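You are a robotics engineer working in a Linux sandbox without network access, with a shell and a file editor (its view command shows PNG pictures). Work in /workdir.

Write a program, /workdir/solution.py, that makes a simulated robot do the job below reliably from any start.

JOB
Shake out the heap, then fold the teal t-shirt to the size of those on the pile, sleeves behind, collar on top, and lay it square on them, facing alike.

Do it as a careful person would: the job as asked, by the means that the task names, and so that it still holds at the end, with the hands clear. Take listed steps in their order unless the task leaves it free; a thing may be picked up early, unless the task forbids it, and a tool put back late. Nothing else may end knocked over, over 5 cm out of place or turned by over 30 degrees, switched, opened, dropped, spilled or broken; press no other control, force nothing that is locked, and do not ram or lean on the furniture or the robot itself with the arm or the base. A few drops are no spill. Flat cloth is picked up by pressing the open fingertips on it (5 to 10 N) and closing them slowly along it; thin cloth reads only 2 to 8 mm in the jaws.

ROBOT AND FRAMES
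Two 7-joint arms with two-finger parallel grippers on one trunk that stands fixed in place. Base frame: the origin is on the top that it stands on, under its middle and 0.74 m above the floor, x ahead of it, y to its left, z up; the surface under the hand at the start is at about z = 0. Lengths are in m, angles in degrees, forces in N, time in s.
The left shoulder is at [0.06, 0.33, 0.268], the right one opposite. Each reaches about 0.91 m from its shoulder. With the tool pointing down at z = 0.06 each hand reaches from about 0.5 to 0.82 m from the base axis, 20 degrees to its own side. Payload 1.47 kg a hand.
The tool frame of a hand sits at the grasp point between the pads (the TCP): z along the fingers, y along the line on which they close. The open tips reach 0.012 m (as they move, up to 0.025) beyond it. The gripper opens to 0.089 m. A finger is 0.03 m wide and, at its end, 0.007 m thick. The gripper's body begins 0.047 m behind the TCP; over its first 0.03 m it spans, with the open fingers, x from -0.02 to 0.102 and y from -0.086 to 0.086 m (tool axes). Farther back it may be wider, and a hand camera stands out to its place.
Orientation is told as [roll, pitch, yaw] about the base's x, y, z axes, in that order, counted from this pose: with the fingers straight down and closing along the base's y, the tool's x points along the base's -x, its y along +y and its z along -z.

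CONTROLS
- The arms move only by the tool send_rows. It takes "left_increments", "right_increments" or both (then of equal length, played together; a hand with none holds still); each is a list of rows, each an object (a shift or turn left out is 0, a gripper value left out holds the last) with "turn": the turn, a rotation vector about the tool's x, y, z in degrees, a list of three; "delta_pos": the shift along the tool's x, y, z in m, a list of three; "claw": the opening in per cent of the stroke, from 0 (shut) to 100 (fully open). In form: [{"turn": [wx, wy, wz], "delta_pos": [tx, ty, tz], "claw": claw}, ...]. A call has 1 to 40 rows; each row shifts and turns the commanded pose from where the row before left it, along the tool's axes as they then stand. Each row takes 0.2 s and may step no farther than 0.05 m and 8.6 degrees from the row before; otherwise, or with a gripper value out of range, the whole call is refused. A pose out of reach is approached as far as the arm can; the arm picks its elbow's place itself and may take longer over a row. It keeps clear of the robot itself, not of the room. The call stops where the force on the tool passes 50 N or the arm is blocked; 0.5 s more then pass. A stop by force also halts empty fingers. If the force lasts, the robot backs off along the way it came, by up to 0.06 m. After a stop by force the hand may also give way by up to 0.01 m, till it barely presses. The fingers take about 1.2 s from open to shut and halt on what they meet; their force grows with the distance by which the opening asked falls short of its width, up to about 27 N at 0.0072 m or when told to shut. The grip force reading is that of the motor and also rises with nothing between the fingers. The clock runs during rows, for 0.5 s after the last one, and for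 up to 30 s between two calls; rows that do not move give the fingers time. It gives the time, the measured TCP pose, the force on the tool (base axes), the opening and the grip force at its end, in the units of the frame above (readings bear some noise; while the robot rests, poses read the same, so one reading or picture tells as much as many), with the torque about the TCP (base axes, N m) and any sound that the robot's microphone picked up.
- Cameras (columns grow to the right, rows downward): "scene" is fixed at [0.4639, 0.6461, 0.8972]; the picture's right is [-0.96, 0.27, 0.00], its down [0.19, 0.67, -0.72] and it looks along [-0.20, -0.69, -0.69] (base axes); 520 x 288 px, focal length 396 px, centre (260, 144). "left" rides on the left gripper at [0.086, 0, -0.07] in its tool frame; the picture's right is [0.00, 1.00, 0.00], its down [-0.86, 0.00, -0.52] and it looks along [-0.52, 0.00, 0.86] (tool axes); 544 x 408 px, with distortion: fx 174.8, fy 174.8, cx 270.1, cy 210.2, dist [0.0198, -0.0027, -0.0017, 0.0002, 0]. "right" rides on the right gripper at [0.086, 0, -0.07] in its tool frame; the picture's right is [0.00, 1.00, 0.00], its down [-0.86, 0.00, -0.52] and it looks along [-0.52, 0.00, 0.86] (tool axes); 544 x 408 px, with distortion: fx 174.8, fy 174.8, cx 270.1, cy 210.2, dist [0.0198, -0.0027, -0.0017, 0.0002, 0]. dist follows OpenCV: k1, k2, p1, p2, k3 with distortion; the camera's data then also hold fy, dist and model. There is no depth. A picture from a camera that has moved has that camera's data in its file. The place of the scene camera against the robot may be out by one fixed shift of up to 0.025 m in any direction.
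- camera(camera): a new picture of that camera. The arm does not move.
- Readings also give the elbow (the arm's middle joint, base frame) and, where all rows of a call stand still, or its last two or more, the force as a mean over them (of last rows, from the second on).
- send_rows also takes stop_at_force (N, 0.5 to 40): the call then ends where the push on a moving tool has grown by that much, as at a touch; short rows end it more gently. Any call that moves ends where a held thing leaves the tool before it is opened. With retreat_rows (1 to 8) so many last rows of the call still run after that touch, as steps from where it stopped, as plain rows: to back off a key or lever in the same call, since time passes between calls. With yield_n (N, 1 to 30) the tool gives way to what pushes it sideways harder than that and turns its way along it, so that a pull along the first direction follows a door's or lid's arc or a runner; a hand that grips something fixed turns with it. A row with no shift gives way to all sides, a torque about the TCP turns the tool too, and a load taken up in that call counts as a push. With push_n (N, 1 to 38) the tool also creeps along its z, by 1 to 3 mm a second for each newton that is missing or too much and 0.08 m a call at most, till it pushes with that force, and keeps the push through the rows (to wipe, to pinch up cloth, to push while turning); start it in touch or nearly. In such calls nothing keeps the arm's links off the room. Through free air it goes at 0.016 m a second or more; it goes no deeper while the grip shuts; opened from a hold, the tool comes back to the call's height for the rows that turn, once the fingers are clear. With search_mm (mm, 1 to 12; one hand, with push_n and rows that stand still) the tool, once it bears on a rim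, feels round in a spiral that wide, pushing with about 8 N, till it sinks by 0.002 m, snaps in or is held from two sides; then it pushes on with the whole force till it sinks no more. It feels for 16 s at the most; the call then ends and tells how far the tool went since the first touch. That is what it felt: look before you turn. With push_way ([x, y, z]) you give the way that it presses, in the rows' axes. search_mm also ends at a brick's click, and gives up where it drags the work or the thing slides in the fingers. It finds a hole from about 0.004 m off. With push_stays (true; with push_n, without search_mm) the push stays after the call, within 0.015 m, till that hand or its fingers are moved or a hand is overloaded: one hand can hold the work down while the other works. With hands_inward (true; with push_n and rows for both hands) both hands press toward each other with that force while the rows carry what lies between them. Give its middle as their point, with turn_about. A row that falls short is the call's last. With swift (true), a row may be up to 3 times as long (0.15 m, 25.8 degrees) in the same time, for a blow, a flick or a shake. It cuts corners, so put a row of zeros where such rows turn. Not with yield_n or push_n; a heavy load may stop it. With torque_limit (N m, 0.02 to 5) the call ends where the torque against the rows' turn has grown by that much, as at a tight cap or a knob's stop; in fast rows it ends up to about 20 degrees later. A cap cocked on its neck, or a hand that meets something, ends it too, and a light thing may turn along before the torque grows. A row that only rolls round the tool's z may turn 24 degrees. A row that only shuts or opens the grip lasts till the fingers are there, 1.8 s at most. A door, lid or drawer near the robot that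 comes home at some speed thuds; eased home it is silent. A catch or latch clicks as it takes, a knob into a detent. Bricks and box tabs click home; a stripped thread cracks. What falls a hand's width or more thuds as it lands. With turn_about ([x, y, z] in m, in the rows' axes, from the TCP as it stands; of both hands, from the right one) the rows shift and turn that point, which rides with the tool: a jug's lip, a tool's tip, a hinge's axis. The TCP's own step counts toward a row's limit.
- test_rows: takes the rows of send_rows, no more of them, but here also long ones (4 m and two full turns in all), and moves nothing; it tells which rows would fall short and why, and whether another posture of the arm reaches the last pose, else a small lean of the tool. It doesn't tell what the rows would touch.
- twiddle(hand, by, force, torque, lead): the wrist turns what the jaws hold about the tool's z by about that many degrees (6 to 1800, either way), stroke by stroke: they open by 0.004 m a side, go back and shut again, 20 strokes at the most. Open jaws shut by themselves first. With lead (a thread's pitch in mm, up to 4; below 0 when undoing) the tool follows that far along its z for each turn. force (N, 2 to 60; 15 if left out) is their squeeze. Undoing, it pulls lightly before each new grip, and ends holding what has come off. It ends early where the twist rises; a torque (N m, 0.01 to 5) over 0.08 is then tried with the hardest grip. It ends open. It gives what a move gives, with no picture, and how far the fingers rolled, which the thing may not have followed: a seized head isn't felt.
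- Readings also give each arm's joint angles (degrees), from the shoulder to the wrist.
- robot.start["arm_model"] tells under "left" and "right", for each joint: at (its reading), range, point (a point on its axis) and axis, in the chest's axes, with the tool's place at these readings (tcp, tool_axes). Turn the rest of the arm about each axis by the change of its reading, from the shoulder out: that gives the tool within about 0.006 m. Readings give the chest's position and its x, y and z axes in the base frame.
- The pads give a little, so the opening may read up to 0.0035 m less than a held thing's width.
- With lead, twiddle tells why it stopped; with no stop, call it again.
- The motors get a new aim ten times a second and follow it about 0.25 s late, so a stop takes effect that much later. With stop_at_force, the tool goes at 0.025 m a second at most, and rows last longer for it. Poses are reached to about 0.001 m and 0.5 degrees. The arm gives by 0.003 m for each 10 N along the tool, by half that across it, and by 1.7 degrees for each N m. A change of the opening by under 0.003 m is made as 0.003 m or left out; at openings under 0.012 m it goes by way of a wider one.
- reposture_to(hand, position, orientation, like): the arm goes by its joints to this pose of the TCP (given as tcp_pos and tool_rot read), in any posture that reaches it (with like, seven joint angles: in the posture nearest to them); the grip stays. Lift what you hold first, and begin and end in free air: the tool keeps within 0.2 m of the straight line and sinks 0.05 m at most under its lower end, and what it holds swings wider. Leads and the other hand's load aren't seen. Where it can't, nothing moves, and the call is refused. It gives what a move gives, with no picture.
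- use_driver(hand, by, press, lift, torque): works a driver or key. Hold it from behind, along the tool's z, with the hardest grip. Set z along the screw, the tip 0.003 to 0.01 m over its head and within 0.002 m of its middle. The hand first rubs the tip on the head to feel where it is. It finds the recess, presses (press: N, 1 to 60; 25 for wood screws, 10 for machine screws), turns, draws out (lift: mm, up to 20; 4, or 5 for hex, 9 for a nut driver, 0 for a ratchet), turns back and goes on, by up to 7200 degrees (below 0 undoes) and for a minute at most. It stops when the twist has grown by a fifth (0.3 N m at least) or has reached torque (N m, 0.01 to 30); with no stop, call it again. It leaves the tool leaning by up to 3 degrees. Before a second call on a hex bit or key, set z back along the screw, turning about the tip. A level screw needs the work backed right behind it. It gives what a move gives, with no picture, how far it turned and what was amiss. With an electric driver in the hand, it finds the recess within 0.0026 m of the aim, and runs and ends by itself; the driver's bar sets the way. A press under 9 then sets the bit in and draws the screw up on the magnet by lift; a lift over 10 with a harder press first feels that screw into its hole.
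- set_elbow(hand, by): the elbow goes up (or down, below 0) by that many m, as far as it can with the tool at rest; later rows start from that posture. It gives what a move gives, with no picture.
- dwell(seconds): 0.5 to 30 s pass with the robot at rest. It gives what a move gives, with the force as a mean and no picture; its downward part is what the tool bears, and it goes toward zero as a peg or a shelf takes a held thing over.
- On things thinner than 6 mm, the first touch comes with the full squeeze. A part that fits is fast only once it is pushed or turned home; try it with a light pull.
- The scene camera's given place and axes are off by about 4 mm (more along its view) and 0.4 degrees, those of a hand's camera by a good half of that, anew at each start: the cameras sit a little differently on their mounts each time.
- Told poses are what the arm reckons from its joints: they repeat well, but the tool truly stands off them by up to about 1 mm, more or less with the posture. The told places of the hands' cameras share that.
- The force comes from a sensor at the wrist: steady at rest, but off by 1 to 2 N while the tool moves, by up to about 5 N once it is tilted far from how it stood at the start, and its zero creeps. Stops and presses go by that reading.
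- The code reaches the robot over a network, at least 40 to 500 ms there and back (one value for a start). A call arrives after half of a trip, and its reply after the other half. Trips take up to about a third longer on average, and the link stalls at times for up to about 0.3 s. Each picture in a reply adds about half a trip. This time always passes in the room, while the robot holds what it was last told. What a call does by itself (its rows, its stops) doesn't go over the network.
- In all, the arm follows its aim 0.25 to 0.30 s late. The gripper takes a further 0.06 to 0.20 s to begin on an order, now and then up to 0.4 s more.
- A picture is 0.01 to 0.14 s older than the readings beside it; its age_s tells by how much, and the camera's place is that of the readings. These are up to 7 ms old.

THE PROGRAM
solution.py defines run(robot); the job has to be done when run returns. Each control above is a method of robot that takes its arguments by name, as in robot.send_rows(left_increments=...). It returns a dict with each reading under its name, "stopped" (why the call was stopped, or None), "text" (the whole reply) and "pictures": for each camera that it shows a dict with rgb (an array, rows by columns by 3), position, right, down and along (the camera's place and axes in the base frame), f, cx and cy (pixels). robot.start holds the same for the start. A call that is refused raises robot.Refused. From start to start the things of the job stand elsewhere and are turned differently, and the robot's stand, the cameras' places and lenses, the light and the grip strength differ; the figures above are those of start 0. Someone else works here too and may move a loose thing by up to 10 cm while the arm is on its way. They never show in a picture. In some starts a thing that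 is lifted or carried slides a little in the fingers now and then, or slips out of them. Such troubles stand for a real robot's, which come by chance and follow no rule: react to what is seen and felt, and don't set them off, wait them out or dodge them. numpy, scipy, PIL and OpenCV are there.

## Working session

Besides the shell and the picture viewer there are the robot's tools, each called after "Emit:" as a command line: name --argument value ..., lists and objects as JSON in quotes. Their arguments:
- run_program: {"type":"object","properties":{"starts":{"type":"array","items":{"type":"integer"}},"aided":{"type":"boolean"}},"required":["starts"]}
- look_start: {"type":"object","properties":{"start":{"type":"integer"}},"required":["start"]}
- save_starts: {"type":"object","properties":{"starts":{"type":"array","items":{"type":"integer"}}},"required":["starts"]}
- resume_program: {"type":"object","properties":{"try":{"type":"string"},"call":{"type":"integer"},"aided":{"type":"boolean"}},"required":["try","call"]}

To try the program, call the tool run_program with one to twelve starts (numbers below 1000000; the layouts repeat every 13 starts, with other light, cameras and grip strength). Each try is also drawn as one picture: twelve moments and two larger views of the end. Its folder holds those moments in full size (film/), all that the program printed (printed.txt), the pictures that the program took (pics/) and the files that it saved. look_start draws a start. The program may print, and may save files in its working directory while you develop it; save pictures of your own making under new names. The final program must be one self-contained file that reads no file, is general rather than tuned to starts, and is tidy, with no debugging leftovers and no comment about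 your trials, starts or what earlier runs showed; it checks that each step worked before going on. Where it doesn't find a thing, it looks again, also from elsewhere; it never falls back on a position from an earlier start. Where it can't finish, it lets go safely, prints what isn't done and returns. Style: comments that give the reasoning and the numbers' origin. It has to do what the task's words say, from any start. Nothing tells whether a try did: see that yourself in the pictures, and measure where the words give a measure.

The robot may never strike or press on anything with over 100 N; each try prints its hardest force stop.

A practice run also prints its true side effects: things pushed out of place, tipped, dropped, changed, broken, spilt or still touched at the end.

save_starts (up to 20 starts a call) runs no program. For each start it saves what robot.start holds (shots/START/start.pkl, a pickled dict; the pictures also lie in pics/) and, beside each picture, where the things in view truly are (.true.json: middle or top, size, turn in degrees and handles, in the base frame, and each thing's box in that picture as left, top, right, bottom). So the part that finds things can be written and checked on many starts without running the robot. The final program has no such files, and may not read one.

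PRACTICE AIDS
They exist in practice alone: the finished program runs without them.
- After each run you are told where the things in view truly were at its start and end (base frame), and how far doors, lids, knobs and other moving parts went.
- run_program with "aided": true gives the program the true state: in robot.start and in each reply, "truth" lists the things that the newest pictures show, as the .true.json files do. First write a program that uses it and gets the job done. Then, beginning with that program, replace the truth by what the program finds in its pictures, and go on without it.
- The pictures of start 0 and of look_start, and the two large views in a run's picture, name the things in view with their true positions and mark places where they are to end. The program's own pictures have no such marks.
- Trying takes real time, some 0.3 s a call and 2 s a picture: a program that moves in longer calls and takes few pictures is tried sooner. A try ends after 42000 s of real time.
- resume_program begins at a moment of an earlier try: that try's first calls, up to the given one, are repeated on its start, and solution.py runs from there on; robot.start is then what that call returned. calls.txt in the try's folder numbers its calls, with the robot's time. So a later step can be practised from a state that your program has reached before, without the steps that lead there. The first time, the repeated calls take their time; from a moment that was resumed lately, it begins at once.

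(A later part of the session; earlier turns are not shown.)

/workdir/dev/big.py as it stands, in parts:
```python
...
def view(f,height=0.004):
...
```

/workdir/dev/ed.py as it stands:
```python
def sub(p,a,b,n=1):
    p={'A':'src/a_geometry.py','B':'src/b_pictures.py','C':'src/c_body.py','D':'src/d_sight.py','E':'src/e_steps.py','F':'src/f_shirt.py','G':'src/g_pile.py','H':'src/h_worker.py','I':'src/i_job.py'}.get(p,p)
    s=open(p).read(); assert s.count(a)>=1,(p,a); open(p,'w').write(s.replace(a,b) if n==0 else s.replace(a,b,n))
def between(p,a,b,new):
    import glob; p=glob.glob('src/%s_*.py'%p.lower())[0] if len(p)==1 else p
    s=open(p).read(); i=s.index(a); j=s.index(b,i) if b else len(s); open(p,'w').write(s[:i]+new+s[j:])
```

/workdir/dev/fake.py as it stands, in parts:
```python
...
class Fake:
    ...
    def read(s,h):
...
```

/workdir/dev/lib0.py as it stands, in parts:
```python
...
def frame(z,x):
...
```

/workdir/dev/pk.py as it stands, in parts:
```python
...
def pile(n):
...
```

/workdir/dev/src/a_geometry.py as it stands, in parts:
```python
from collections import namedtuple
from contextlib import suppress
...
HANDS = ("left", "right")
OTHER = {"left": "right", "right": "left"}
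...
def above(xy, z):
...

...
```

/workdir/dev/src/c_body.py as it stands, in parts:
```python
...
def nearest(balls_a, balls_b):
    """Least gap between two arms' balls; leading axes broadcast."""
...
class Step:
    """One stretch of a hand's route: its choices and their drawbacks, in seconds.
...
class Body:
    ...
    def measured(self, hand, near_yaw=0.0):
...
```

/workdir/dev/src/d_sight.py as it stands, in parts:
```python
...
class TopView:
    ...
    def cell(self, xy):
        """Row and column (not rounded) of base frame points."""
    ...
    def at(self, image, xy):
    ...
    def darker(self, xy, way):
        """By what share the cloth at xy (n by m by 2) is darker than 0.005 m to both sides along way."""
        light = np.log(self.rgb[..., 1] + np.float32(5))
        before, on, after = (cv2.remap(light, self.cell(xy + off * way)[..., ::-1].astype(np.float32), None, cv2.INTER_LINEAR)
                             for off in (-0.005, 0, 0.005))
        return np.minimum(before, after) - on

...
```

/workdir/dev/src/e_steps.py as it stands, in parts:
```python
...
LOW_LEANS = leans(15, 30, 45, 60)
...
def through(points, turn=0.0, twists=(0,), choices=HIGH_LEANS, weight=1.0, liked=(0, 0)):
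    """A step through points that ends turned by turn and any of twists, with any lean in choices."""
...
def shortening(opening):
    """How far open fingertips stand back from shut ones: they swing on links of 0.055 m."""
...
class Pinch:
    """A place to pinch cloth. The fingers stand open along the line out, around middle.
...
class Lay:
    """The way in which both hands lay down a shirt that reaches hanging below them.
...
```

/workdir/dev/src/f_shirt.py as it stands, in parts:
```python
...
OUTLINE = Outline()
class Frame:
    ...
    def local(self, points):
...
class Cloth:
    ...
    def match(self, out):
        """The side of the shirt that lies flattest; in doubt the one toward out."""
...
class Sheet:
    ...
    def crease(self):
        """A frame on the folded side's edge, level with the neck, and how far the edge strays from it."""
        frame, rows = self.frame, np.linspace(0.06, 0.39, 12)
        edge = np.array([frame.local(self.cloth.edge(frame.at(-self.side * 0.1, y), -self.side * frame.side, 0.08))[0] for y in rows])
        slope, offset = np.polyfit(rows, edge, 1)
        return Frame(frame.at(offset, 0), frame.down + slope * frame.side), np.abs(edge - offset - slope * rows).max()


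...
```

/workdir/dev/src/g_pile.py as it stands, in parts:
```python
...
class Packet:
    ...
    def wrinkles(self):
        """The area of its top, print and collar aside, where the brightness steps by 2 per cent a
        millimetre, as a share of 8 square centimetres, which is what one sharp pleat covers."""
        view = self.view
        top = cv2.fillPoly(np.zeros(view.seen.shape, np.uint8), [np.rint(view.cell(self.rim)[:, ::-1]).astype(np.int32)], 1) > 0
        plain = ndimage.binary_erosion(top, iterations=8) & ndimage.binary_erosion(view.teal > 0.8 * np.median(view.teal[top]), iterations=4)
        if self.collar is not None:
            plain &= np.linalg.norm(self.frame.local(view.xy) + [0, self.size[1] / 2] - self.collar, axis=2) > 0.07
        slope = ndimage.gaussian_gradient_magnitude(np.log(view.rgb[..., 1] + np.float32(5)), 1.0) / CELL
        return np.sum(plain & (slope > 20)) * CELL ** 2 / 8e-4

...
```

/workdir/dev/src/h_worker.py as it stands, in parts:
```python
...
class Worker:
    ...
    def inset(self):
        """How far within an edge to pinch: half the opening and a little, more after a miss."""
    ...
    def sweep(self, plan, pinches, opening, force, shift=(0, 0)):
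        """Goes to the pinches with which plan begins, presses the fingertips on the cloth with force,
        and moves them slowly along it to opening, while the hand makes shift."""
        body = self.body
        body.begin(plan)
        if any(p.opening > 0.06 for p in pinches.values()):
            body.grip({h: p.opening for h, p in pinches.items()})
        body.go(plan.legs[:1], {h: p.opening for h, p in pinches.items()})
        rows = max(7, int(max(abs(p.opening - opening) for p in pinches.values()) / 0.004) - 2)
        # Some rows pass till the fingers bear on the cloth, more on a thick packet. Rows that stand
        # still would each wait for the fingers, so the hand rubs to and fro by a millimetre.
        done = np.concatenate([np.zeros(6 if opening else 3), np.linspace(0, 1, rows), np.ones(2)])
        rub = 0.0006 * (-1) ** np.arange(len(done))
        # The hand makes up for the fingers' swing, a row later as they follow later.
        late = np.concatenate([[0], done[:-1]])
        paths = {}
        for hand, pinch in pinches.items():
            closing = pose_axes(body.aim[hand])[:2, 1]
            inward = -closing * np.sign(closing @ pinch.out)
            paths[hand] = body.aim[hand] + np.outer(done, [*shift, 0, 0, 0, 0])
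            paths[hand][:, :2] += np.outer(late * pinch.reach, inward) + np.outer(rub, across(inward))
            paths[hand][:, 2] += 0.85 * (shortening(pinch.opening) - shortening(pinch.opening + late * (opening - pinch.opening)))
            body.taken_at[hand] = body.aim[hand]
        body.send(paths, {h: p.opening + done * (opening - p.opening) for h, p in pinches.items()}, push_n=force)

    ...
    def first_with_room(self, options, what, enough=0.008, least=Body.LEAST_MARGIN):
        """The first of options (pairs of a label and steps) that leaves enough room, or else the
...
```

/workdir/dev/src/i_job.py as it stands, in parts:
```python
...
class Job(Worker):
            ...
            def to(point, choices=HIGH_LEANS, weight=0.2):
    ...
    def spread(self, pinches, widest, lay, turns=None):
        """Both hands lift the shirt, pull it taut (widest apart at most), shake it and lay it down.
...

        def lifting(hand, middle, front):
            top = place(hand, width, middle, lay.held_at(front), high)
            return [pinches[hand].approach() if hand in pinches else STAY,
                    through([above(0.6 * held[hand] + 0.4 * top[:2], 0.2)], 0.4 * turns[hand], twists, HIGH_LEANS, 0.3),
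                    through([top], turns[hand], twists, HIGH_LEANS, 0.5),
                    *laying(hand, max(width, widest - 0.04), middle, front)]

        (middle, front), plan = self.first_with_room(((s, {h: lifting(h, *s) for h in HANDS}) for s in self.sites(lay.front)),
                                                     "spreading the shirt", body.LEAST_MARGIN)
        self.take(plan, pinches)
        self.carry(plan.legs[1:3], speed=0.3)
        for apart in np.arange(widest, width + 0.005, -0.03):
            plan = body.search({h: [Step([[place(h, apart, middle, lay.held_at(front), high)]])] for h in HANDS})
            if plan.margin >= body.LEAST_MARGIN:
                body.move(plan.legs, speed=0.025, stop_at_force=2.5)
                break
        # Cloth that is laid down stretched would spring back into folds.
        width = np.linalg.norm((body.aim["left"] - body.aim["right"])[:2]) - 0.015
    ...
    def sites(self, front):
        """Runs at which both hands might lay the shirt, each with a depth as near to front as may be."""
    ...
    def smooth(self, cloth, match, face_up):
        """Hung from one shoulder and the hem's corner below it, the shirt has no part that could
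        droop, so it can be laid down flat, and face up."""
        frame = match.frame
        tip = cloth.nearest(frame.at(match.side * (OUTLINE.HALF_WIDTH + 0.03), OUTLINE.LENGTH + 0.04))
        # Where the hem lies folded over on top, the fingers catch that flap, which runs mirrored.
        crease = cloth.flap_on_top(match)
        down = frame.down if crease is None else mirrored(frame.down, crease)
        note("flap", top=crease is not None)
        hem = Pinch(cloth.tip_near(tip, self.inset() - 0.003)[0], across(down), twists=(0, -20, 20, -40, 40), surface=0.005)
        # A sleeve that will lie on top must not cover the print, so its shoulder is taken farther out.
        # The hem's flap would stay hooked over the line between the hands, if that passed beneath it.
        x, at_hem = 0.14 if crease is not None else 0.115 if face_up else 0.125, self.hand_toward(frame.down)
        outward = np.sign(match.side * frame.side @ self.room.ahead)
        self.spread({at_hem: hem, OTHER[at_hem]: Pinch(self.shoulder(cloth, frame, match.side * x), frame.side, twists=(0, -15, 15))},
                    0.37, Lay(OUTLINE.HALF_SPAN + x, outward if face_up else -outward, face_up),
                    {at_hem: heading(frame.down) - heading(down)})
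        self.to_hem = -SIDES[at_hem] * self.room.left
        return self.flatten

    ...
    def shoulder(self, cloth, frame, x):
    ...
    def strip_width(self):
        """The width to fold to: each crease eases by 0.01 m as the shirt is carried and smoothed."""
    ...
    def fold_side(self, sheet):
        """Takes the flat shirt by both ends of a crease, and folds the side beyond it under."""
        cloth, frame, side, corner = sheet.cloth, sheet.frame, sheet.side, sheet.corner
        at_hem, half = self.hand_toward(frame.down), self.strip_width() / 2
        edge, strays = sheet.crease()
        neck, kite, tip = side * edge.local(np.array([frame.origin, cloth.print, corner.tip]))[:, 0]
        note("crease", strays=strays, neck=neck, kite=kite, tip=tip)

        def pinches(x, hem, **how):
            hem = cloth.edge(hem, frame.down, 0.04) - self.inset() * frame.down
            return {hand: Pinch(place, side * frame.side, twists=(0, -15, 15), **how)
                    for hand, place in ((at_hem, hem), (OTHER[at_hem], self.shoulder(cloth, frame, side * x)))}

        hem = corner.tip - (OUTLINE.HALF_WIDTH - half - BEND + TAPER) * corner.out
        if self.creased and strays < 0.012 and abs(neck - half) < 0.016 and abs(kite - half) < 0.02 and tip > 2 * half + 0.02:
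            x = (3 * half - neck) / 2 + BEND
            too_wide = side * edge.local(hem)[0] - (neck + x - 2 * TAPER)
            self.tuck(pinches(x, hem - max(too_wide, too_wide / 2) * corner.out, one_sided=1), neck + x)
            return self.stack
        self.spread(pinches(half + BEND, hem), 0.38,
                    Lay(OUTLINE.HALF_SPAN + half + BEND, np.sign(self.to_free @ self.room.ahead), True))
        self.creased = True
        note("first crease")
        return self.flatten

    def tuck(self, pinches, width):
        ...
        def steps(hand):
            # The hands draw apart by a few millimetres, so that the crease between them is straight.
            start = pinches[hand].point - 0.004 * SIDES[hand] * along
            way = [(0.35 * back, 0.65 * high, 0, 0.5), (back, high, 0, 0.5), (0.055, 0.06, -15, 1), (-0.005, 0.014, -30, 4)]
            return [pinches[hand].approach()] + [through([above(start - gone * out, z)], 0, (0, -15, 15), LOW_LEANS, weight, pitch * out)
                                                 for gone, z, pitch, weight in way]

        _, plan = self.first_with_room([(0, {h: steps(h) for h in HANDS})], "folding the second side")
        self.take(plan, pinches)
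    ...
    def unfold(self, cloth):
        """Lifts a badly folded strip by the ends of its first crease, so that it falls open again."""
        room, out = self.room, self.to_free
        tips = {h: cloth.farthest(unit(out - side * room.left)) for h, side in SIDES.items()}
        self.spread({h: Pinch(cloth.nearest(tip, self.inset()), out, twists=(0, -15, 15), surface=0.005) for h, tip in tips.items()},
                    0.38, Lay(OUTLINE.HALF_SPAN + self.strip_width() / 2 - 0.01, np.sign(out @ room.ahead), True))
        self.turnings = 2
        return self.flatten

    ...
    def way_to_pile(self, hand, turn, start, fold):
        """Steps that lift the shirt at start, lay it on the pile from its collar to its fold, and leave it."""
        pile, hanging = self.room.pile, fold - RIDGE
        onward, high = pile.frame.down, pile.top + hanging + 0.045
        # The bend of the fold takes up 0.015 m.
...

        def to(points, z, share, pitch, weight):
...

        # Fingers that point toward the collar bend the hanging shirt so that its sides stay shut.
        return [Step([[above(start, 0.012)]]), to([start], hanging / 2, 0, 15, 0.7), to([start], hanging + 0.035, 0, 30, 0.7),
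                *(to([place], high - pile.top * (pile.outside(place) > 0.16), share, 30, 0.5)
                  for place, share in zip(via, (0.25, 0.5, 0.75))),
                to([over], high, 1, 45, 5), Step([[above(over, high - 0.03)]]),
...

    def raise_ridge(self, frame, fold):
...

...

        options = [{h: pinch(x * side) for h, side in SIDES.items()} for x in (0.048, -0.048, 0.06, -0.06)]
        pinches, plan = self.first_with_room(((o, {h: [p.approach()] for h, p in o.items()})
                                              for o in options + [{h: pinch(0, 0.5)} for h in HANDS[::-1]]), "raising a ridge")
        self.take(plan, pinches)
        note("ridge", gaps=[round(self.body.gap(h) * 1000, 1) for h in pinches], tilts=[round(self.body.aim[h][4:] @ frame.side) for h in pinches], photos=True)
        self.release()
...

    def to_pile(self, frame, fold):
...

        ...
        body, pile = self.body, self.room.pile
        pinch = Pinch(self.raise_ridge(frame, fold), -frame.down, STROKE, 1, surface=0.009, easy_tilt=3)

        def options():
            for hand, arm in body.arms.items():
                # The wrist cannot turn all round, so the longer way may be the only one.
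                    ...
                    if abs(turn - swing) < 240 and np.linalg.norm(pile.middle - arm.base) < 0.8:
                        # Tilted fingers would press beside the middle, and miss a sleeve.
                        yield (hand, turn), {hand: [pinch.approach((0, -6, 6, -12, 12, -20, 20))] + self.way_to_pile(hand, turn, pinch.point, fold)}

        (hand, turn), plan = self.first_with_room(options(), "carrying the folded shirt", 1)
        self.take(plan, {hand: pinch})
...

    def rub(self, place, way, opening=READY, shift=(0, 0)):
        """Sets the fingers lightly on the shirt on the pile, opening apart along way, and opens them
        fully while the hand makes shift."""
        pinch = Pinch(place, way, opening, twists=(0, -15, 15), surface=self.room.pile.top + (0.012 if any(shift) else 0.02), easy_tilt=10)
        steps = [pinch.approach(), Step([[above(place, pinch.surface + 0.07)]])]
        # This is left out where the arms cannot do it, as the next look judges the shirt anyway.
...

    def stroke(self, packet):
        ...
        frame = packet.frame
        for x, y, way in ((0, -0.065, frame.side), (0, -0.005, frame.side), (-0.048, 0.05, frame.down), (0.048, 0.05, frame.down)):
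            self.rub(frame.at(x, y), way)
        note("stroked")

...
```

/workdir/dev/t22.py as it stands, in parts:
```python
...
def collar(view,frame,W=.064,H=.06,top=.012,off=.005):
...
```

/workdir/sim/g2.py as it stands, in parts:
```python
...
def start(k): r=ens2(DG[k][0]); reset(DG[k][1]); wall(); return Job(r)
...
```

```bash
cd /workdir/dev && python3 - <<'E'
from ed import *
sub('A','from collections import namedtuple','''"""Shakes out a t-shirt, folds it like those on the pile, and lays it square on them.

Cloth that is turned over on the table stays lumpy, while cloth that hangs falls smooth. So each
fold is made by lifting the shirt where the crease is to be, and laying it down again:

1. One hand shakes the heap out and trails it, till the other can take its far end.
2. Both hands hang it from a shoulder and the hem, till it lies flat and face up.
3. Held along one crease and then the other, it is laid onto its own sides and sleeves.
4. One hand lifts this strip by its middle, so that the hem falls behind, and lays it on the pile.
5. There it is smoothed and measured. If it is not neat, it is taken off and folded anew.

Lengths are in m and angles in degrees, unless said otherwise."""

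from collections import namedtuple''')
sub('D','''        before, on, after = (cv2.remap(light, self.cell(xy + off * way)[..., ::-1].astype(np.float32), None, cv2.INTER_LINEAR)
                             for off in (-0.005, 0, 0.005))
''','''        cells = [self.cell(xy + off * way)[..., ::-1].astype(np.float32) for off in (-0.005, 0, 0.005)]
        before, on, after = (cv2.remap(light, c, None, cv2.INTER_LINEAR) for c in cells)
''')
sub('F','''        edge = np.array([frame.local(self.cloth.edge(frame.at(-self.side * 0.1, y), -self.side * frame.side, 0.08))[0] for y in rows])
''','''        ends = [self.cloth.edge(frame.at(-self.side * 0.1, y), -self.side * frame.side, 0.08) for y in rows]
        edge = frame.local(np.array(ends))[:, 0]
''')
sub('G','''        top = cv2.fillPoly(np.zeros(view.seen.shape, np.uint8), [np.rint(view.cell(self.rim)[:, ::-1]).astype(np.int32)], 1) > 0
        plain = ndimage.binary_erosion(top, iterations=8) & ndimage.binary_erosion(view.teal > 0.8 * np.median(view.teal[top]), iterations=4)
''','''        outline = np.rint(view.cell(self.rim)[:, ::-1]).astype(np.int32)
        top = cv2.fillPoly(np.zeros(view.seen.shape, np.uint8), [outline], 1) > 0
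        unprinted = view.teal > 0.8 * np.median(view.teal[top])
        plain = ndimage.binary_erosion(top, iterations=8) & ndimage.binary_erosion(unprinted, iterations=4)
''')
sub('H','''            paths[hand][:, 2] += 0.85 * (shortening(pinch.opening) - shortening(pinch.opening + late * (opening - pinch.opening)))
''','''            gaps = pinch.opening + late * (opening - pinch.opening)
            paths[hand][:, 2] += 0.85 * (shortening(pinch.opening) - shortening(gaps))
''')
sub('I','''        (middle, front), plan = self.first_with_room(((s, {h: lifting(h, *s) for h in HANDS}) for s in self.sites(lay.front)),
                                                     "spreading the shirt", body.LEAST_MARGIN)
''','''        options = ((site, {h: lifting(h, *site) for h in HANDS}) for site in self.sites(lay.front))
        (middle, front), plan = self.first_with_room(options, "spreading the shirt", body.LEAST_MARGIN)
''')
sub('I','''        self.spread({at_hem: hem, OTHER[at_hem]: Pinch(self.shoulder(cloth, frame, match.side * x), frame.side, twists=(0, -15, 15))},
                    0.37, Lay(''','''        shoulder = Pinch(self.shoulder(cloth, frame, match.side * x), frame.side, twists=(0, -15, 15))
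        self.spread({at_hem: hem, OTHER[at_hem]: shoulder}, 0.37,
                    Lay(''')
sub('I','''        if self.creased and strays < 0.012 and abs(neck - half) < 0.016 and abs(kite - half) < 0.02 and tip > 2 * half + 0.02:
''','''        in_place = abs(neck - half) < 0.016 and abs(kite - half) < 0.02 and tip > 2 * half + 0.02
        if self.creased and strays < 0.012 and in_place:
            # The second crease makes up for half of the first one's error; the rest shifts the collar.
''')
sub('I','''            return [pinches[hand].approach()] + [through([above(start - gone * out, z)], 0, (0, -15, 15), LOW_LEANS, weight, pitch * out)
                                                 for gone, z, pitch, weight in way]
''','''            return [pinches[hand].approach()] + [
                through([above(start - gone * out, z)], 0, (0, -15, 15), LOW_LEANS, weight, pitch * out)
                for gone, z, pitch, weight in way]
''')
sub('I','''        self.spread({h: Pinch(cloth.nearest(tip, self.inset()), out, twists=(0, -15, 15), surface=0.005) for h, tip in tips.items()},
                    0.38, Lay(OUTLINE.HALF_SPAN + self.strip_width() / 2 - 0.01, np.sign(out @ room.ahead), True))
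''','''        self.spread({h: Pinch(cloth.nearest(tip, self.inset()), out, twists=(0, -15, 15), surface=0.005)
                     for h, tip in tips.items()},
                    0.38, Lay(OUTLINE.HALF_SPAN + self.strip_width() / 2 - 0.01, np.sign(out @ room.ahead), True))
''')
sub('I','''        return [Step([[above(start, 0.012)]]), to([start], hanging / 2, 0, 15, 0.7), to([start], hanging + 0.035, 0, 30, 0.7),
''','''        return [Step([[above(start, 0.012)]]),
                to([start], hanging / 2, 0, 15, 0.7), to([start], hanging + 0.035, 0, 30, 0.7),
''')
sub('I','''        pinches, plan = self.first_with_room(((o, {h: [p.approach()] for h, p in o.items()})
                                              for o in options + [{h: pinch(0, 0.5)} for h in HANDS[::-1]]), "raising a ridge")
''','''        options += [{h: pinch(0, 0.5)} for h in HANDS[::-1]]
        pinches, plan = self.first_with_room(((o, {h: [p.approach()] for h, p in o.items()}) for o in options),
                                             "raising a ridge")
''')
sub('I','''                        # Tilted fingers would press beside the middle, and miss a sleeve.
                        yield (hand, turn), {hand: [pinch.approach((0, -6, 6, -12, 12, -20, 20))] + self.way_to_pile(hand, turn, pinch.point, fold)}

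        (hand, turn), plan = self.first_with_room(options(), "carrying the folded shirt", 1)''','''                        yield hand, {hand: [approach] + self.way_to_pile(hand, turn, pinch.point, fold)}

        hand, plan = self.first_with_room(options(), "carrying the folded shirt", enough=np.inf)''')
sub('I','''surface=0.009, easy_tilt=3)
''','''surface=0.009, easy_tilt=3)
        # Tilted fingers would press beside the middle, and miss a sleeve.
        approach = pinch.approach((0, -6, 6, -12, 12, -20, 20))
''')
import re
s=open('src/i_job.py').read(); open('src/i_job.py','w').write(re.sub(r' *note\("leans".*\n','',s))
sub('I','''        pinch = Pinch(place, way, opening, twists=(0, -15, 15), surface=self.room.pile.top + (0.012 if any(shift) else 0.02), easy_tilt=10)
''','''        # The shirt is 0.02 m thick. Fingers that are to slide it must bear on it from the start.
        surface = self.room.pile.top + (0.012 if any(shift) else 0.02)
        pinch = Pinch(place, way, opening, twists=(0, -15, 15), surface=surface, easy_tilt=10)
''')
sub('I','pinch.surface + 0.07','surface + 0.07')
sub('I','''        for x, y, way in ((0, -0.065, frame.side), (0, -0.005, frame.side), (-0.048, 0.05, frame.down), (0.048, 0.05, frame.down)):
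            self.rub(frame.at(x, y), way)
''','''        for y in (-0.065, -0.005):
            self.rub(frame.at(0, y), frame.side)
        for x in (-0.048, 0.048):
            self.rub(frame.at(x, 0.05), frame.down)
''')
E
python3 final.py; cat fake.py | head -40 | cut -c1-170; ls ../runs/018_start68/pics | head -5; head -12 ../runs/018_start68/calls.txt | cut -c1-200
```

```text
2187 lines
2140 130 pinch = Pinch(place, room.left, READY, twists=ANY_TWIST, surface=0.008 + room.ground(place) + 0.012 * (cloth is None))
"""kinematic stand-in for the robot (no cloth)"""
import pickle,sys,numpy as np
sys.path.insert(0,'/workdir/dev')
class Fake:
    class Refused(Exception): pass
    def __init__(s,i,G):
        s.G=G; s.start=pickle.load(open(f'/workdir/shots/{i}/start.pkl','rb')); s.state={k:v for k,v in s.start.items() if k not in('pictures',)}
        s.arms={h:G['Arm'](s.start['arm_model'][h],np.array(s.start['chest position'])) for h in G['HANDS']}
        s.q={h:s.arms[h].at.copy() for h in s.arms}; s.clock=0; s.render=None
    def send_rows(s,**kw):
        Rot=s.G['Rotation']; n=0
        for h in s.arms:
            rows=kw.get(h+'_increments')
            if not rows: continue
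            if 'stop_at_force' in kw: rows=rows[:4]
            n=len(rows); assert n<=40
            p,R,_,_=s.arms[h].forward(s.q[h][None]); R=R[0]; p=p[0]-.025*R[:,2]; P=[]; k=3 if kw.get('swift') else 1
            for r in rows:
                assert np.linalg.norm(r['delta_pos'])<=0.05*k+1e-9,r; assert np.linalg.norm(r['turn'])<=8.6*k,r
                p=p+R@r['delta_pos']; R=R@Rot.from_rotvec(r['turn'],degrees=True).as_matrix(); P.append(s.G['pose_from'](p+.025*R[:,2],R))
                if 'claw' in r: s.state[h+'_finger_gap']=max(0.004,r['claw']*0.00089)
            q,_=s.arms[h].follow(s.q[h],np.array(P+P[-1:])[None]); s.q[h]=q[0,-1]; s.read(h)
        s.clock+=0.2*n+0.6; s.state['clock']=round(s.clock,1)
        return {**s.state,'pictures':{}}
    def read(s,h):
            Rot=s.G['Rotation']
            p,R,_,_=s.arms[h].forward(s.q[h][None])
            s.state[h+'_tcp_pos']=(p[0]-.025*R[0][:,2]).round(4).tolist(); s.state[h+'_tool_rot']=Rot.from_matrix(R[0]@s.G['TOOL_DOWN']).as_euler('xyz',degrees=True).roun
    def reposture_to(s,hand,position,orientation,like):
        s.clock+=.7+np.abs(np.degrees(s.q[hand])-like).max()/50; s.q[hand]=np.radians(like); s.read(hand); s.state['clock']=round(s.clock,1); s.reposts=getattr(s,'reposts
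        return {**s.state,'pictures':{}}
    def camera(s,camera):
        p=dict(s.start['pictures'][camera])
        if camera!='scene':
            t,R,_,_=s.arms[camera].forward(s.q[camera][None]); t,R=t[0],R[0]
            p.update(position=t+R@[0.086,0,-0.095],right=R@[0,1,0],down=R@[-0.856,0,-0.517],along=R@[-0.517,0,0.856])
        if s.render: p['rgb']=s.render(p)
        return {'pictures':{camera:p},'stopped':None}
def load(extra=''):
    import glob
000_left.json
000_left.png
000_right.json
000_right.png
000_scene.json
1 1.8 s send_rows
2 3.3 s reposture_to
3 5.0 s reposture_to
4 5.2 s camera
5 5.5 s camera
6 7.7 s reposture_to
7 7.9 s camera
8 9.6 s send_rows
9 9.8 s camera
10 12.4 s reposture_to
11 15.7 s reposture_to
12 15.9 s camera
```

```bash
cd /workdir; ls; ls dev dev/src; wc -l solution.py
```

```text
__pycache__
dev
pics
runs
shots
sim
solution.py
start0
dev:
all.sh
big.py
build.sh
common.py
crop.py
dbg.py
diag.pkl
e1.py
e2.py
e3.py
e4.py
e5.py
e6.py
e7.py
ed.py
endt.py
fake.py
fake2.py
final.py
flap.py
flap2.py
harness.py
hem.py
hem2.py
hem3.py
hem4.py
lib0.py
log.txt
m.png
m0.png
m1.png
m2.png
m_left.png
m_right.png
m_scene.png
mkh.py
mont.py
mt.py
mt2.py
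o0.png
o1.png
o1.py
odd.py
odd2.py
old
ph.py
piles.pkl
pin.py
pk.py
pk2.py
ps.py
rep.py
rnd.out
rnd.py
rooms.pkl
seq.py
sm.py
src
st.py
start9.py
t1.py
t10.py
t11.py
t12.py
t13.py
t14.py
t15.py
t16.py
t17.py
t18.py
t19.py
t2.py
t20.py
t21.py
t22.py
t23.py
t24.py
t25.py
t26.py
t27.py
t28.py
t3.py
t30.py
t31.py
t4.py
t5.py
t6.py
t7.py
t8.py
t9.py
tf.py
tf2.py
tr.py
var1.py
vcat.py
viz.py
vs.py
why.py

dev/src:
a_geometry.py
b_pictures.py
c_body.py
d_sight.py
e_steps.py
f_shirt.py
g_pile.py
h_worker.py
i_job.py
2187 solution.py
```

```bash
cd /workdir/dev; cat final.py; cat all.sh; awk 'length>120 {print FILENAME": "FNR": "length}' src/*.py
```

```text
"""final.py : src -> /workdir/solution.py without the development notes"""
import glob,re,ast,collections
s=''.join(open(f).read() for f in sorted(glob.glob('/workdir/dev/src/*.py')))
s=re.sub(r'\n+def note\(.*\n    pass\n','\n',s)
s=''.join(l for l in s.splitlines(True) if not l.strip().startswith('note('))
assert 'note(' not in s
t=ast.parse(s); open('/workdir/solution.py','w').write(s)
words=collections.Counter(re.findall(r'\w+',re.sub(r'#.*|"""[\s\S]*?"""','',s)))
for n in ast.walk(t):
    name=n.name if isinstance(n,(ast.FunctionDef,ast.ClassDef)) else n.attr if isinstance(n,ast.Attribute) and isinstance(n.ctx,ast.Store) else n.id if isinstance(n,ast.Name) and n.id.isupper() else None
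    if name and words[name]<2 and not name.startswith('__'): print('unused',name)
    if isinstance(n,ast.FunctionDef):
        loads={x.id for x in ast.walk(n) if isinstance(x,ast.Name) and isinstance(x.ctx,ast.Load)}
        for x in {x.id for x in ast.walk(n) if isinstance(x,ast.Name) and isinstance(x.ctx,ast.Store)}|{a.arg for a in n.args.args}:
            if x not in loads and x not in('_','self'): print('unused local',n.name,x)
print(len(s.splitlines()),'lines')
for i,l in enumerate(s.splitlines(),1):
    if len(l)>125: print(i,len(l),l.strip()[:150])
if '\n\n\n\n' in s: print('too many blank lines')
#!/bin/bash
cd /workdir/dev; export OMP_NUM_THREADS=1 OPENBLAS_NUM_THREADS=1
python3 fake2.py 0 1 2 3 4 5 6 > /tmp/a.txt 2>&1 & python3 fake2.py 7 8 9 10 11 12 > /tmp/b.txt 2>&1; wait; cat /tmp/a.txt /tmp/b.txt | cut -c1-${W:-260}
src/c_body.py: 212: 121
src/e_steps.py: 88: 122
src/f_shirt.py: 195: 122
src/f_shirt.py: 267: 123
src/g_pile.py: 37: 121
src/g_pile.py: 112: 122
src/g_pile.py: 120: 123
src/h_worker.py: 100: 124
src/h_worker.py: 103: 121
src/i_job.py: 42: 124
src/i_job.py: 103: 121
src/i_job.py: 134: 142
src/i_job.py: 182: 122
src/i_job.py: 196: 124
src/i_job.py: 259: 124
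src/i_job.py: 348: 160
src/i_job.py: 455: 130
src/i_job.py: 457: 121
src/i_job.py: 460: 125
```

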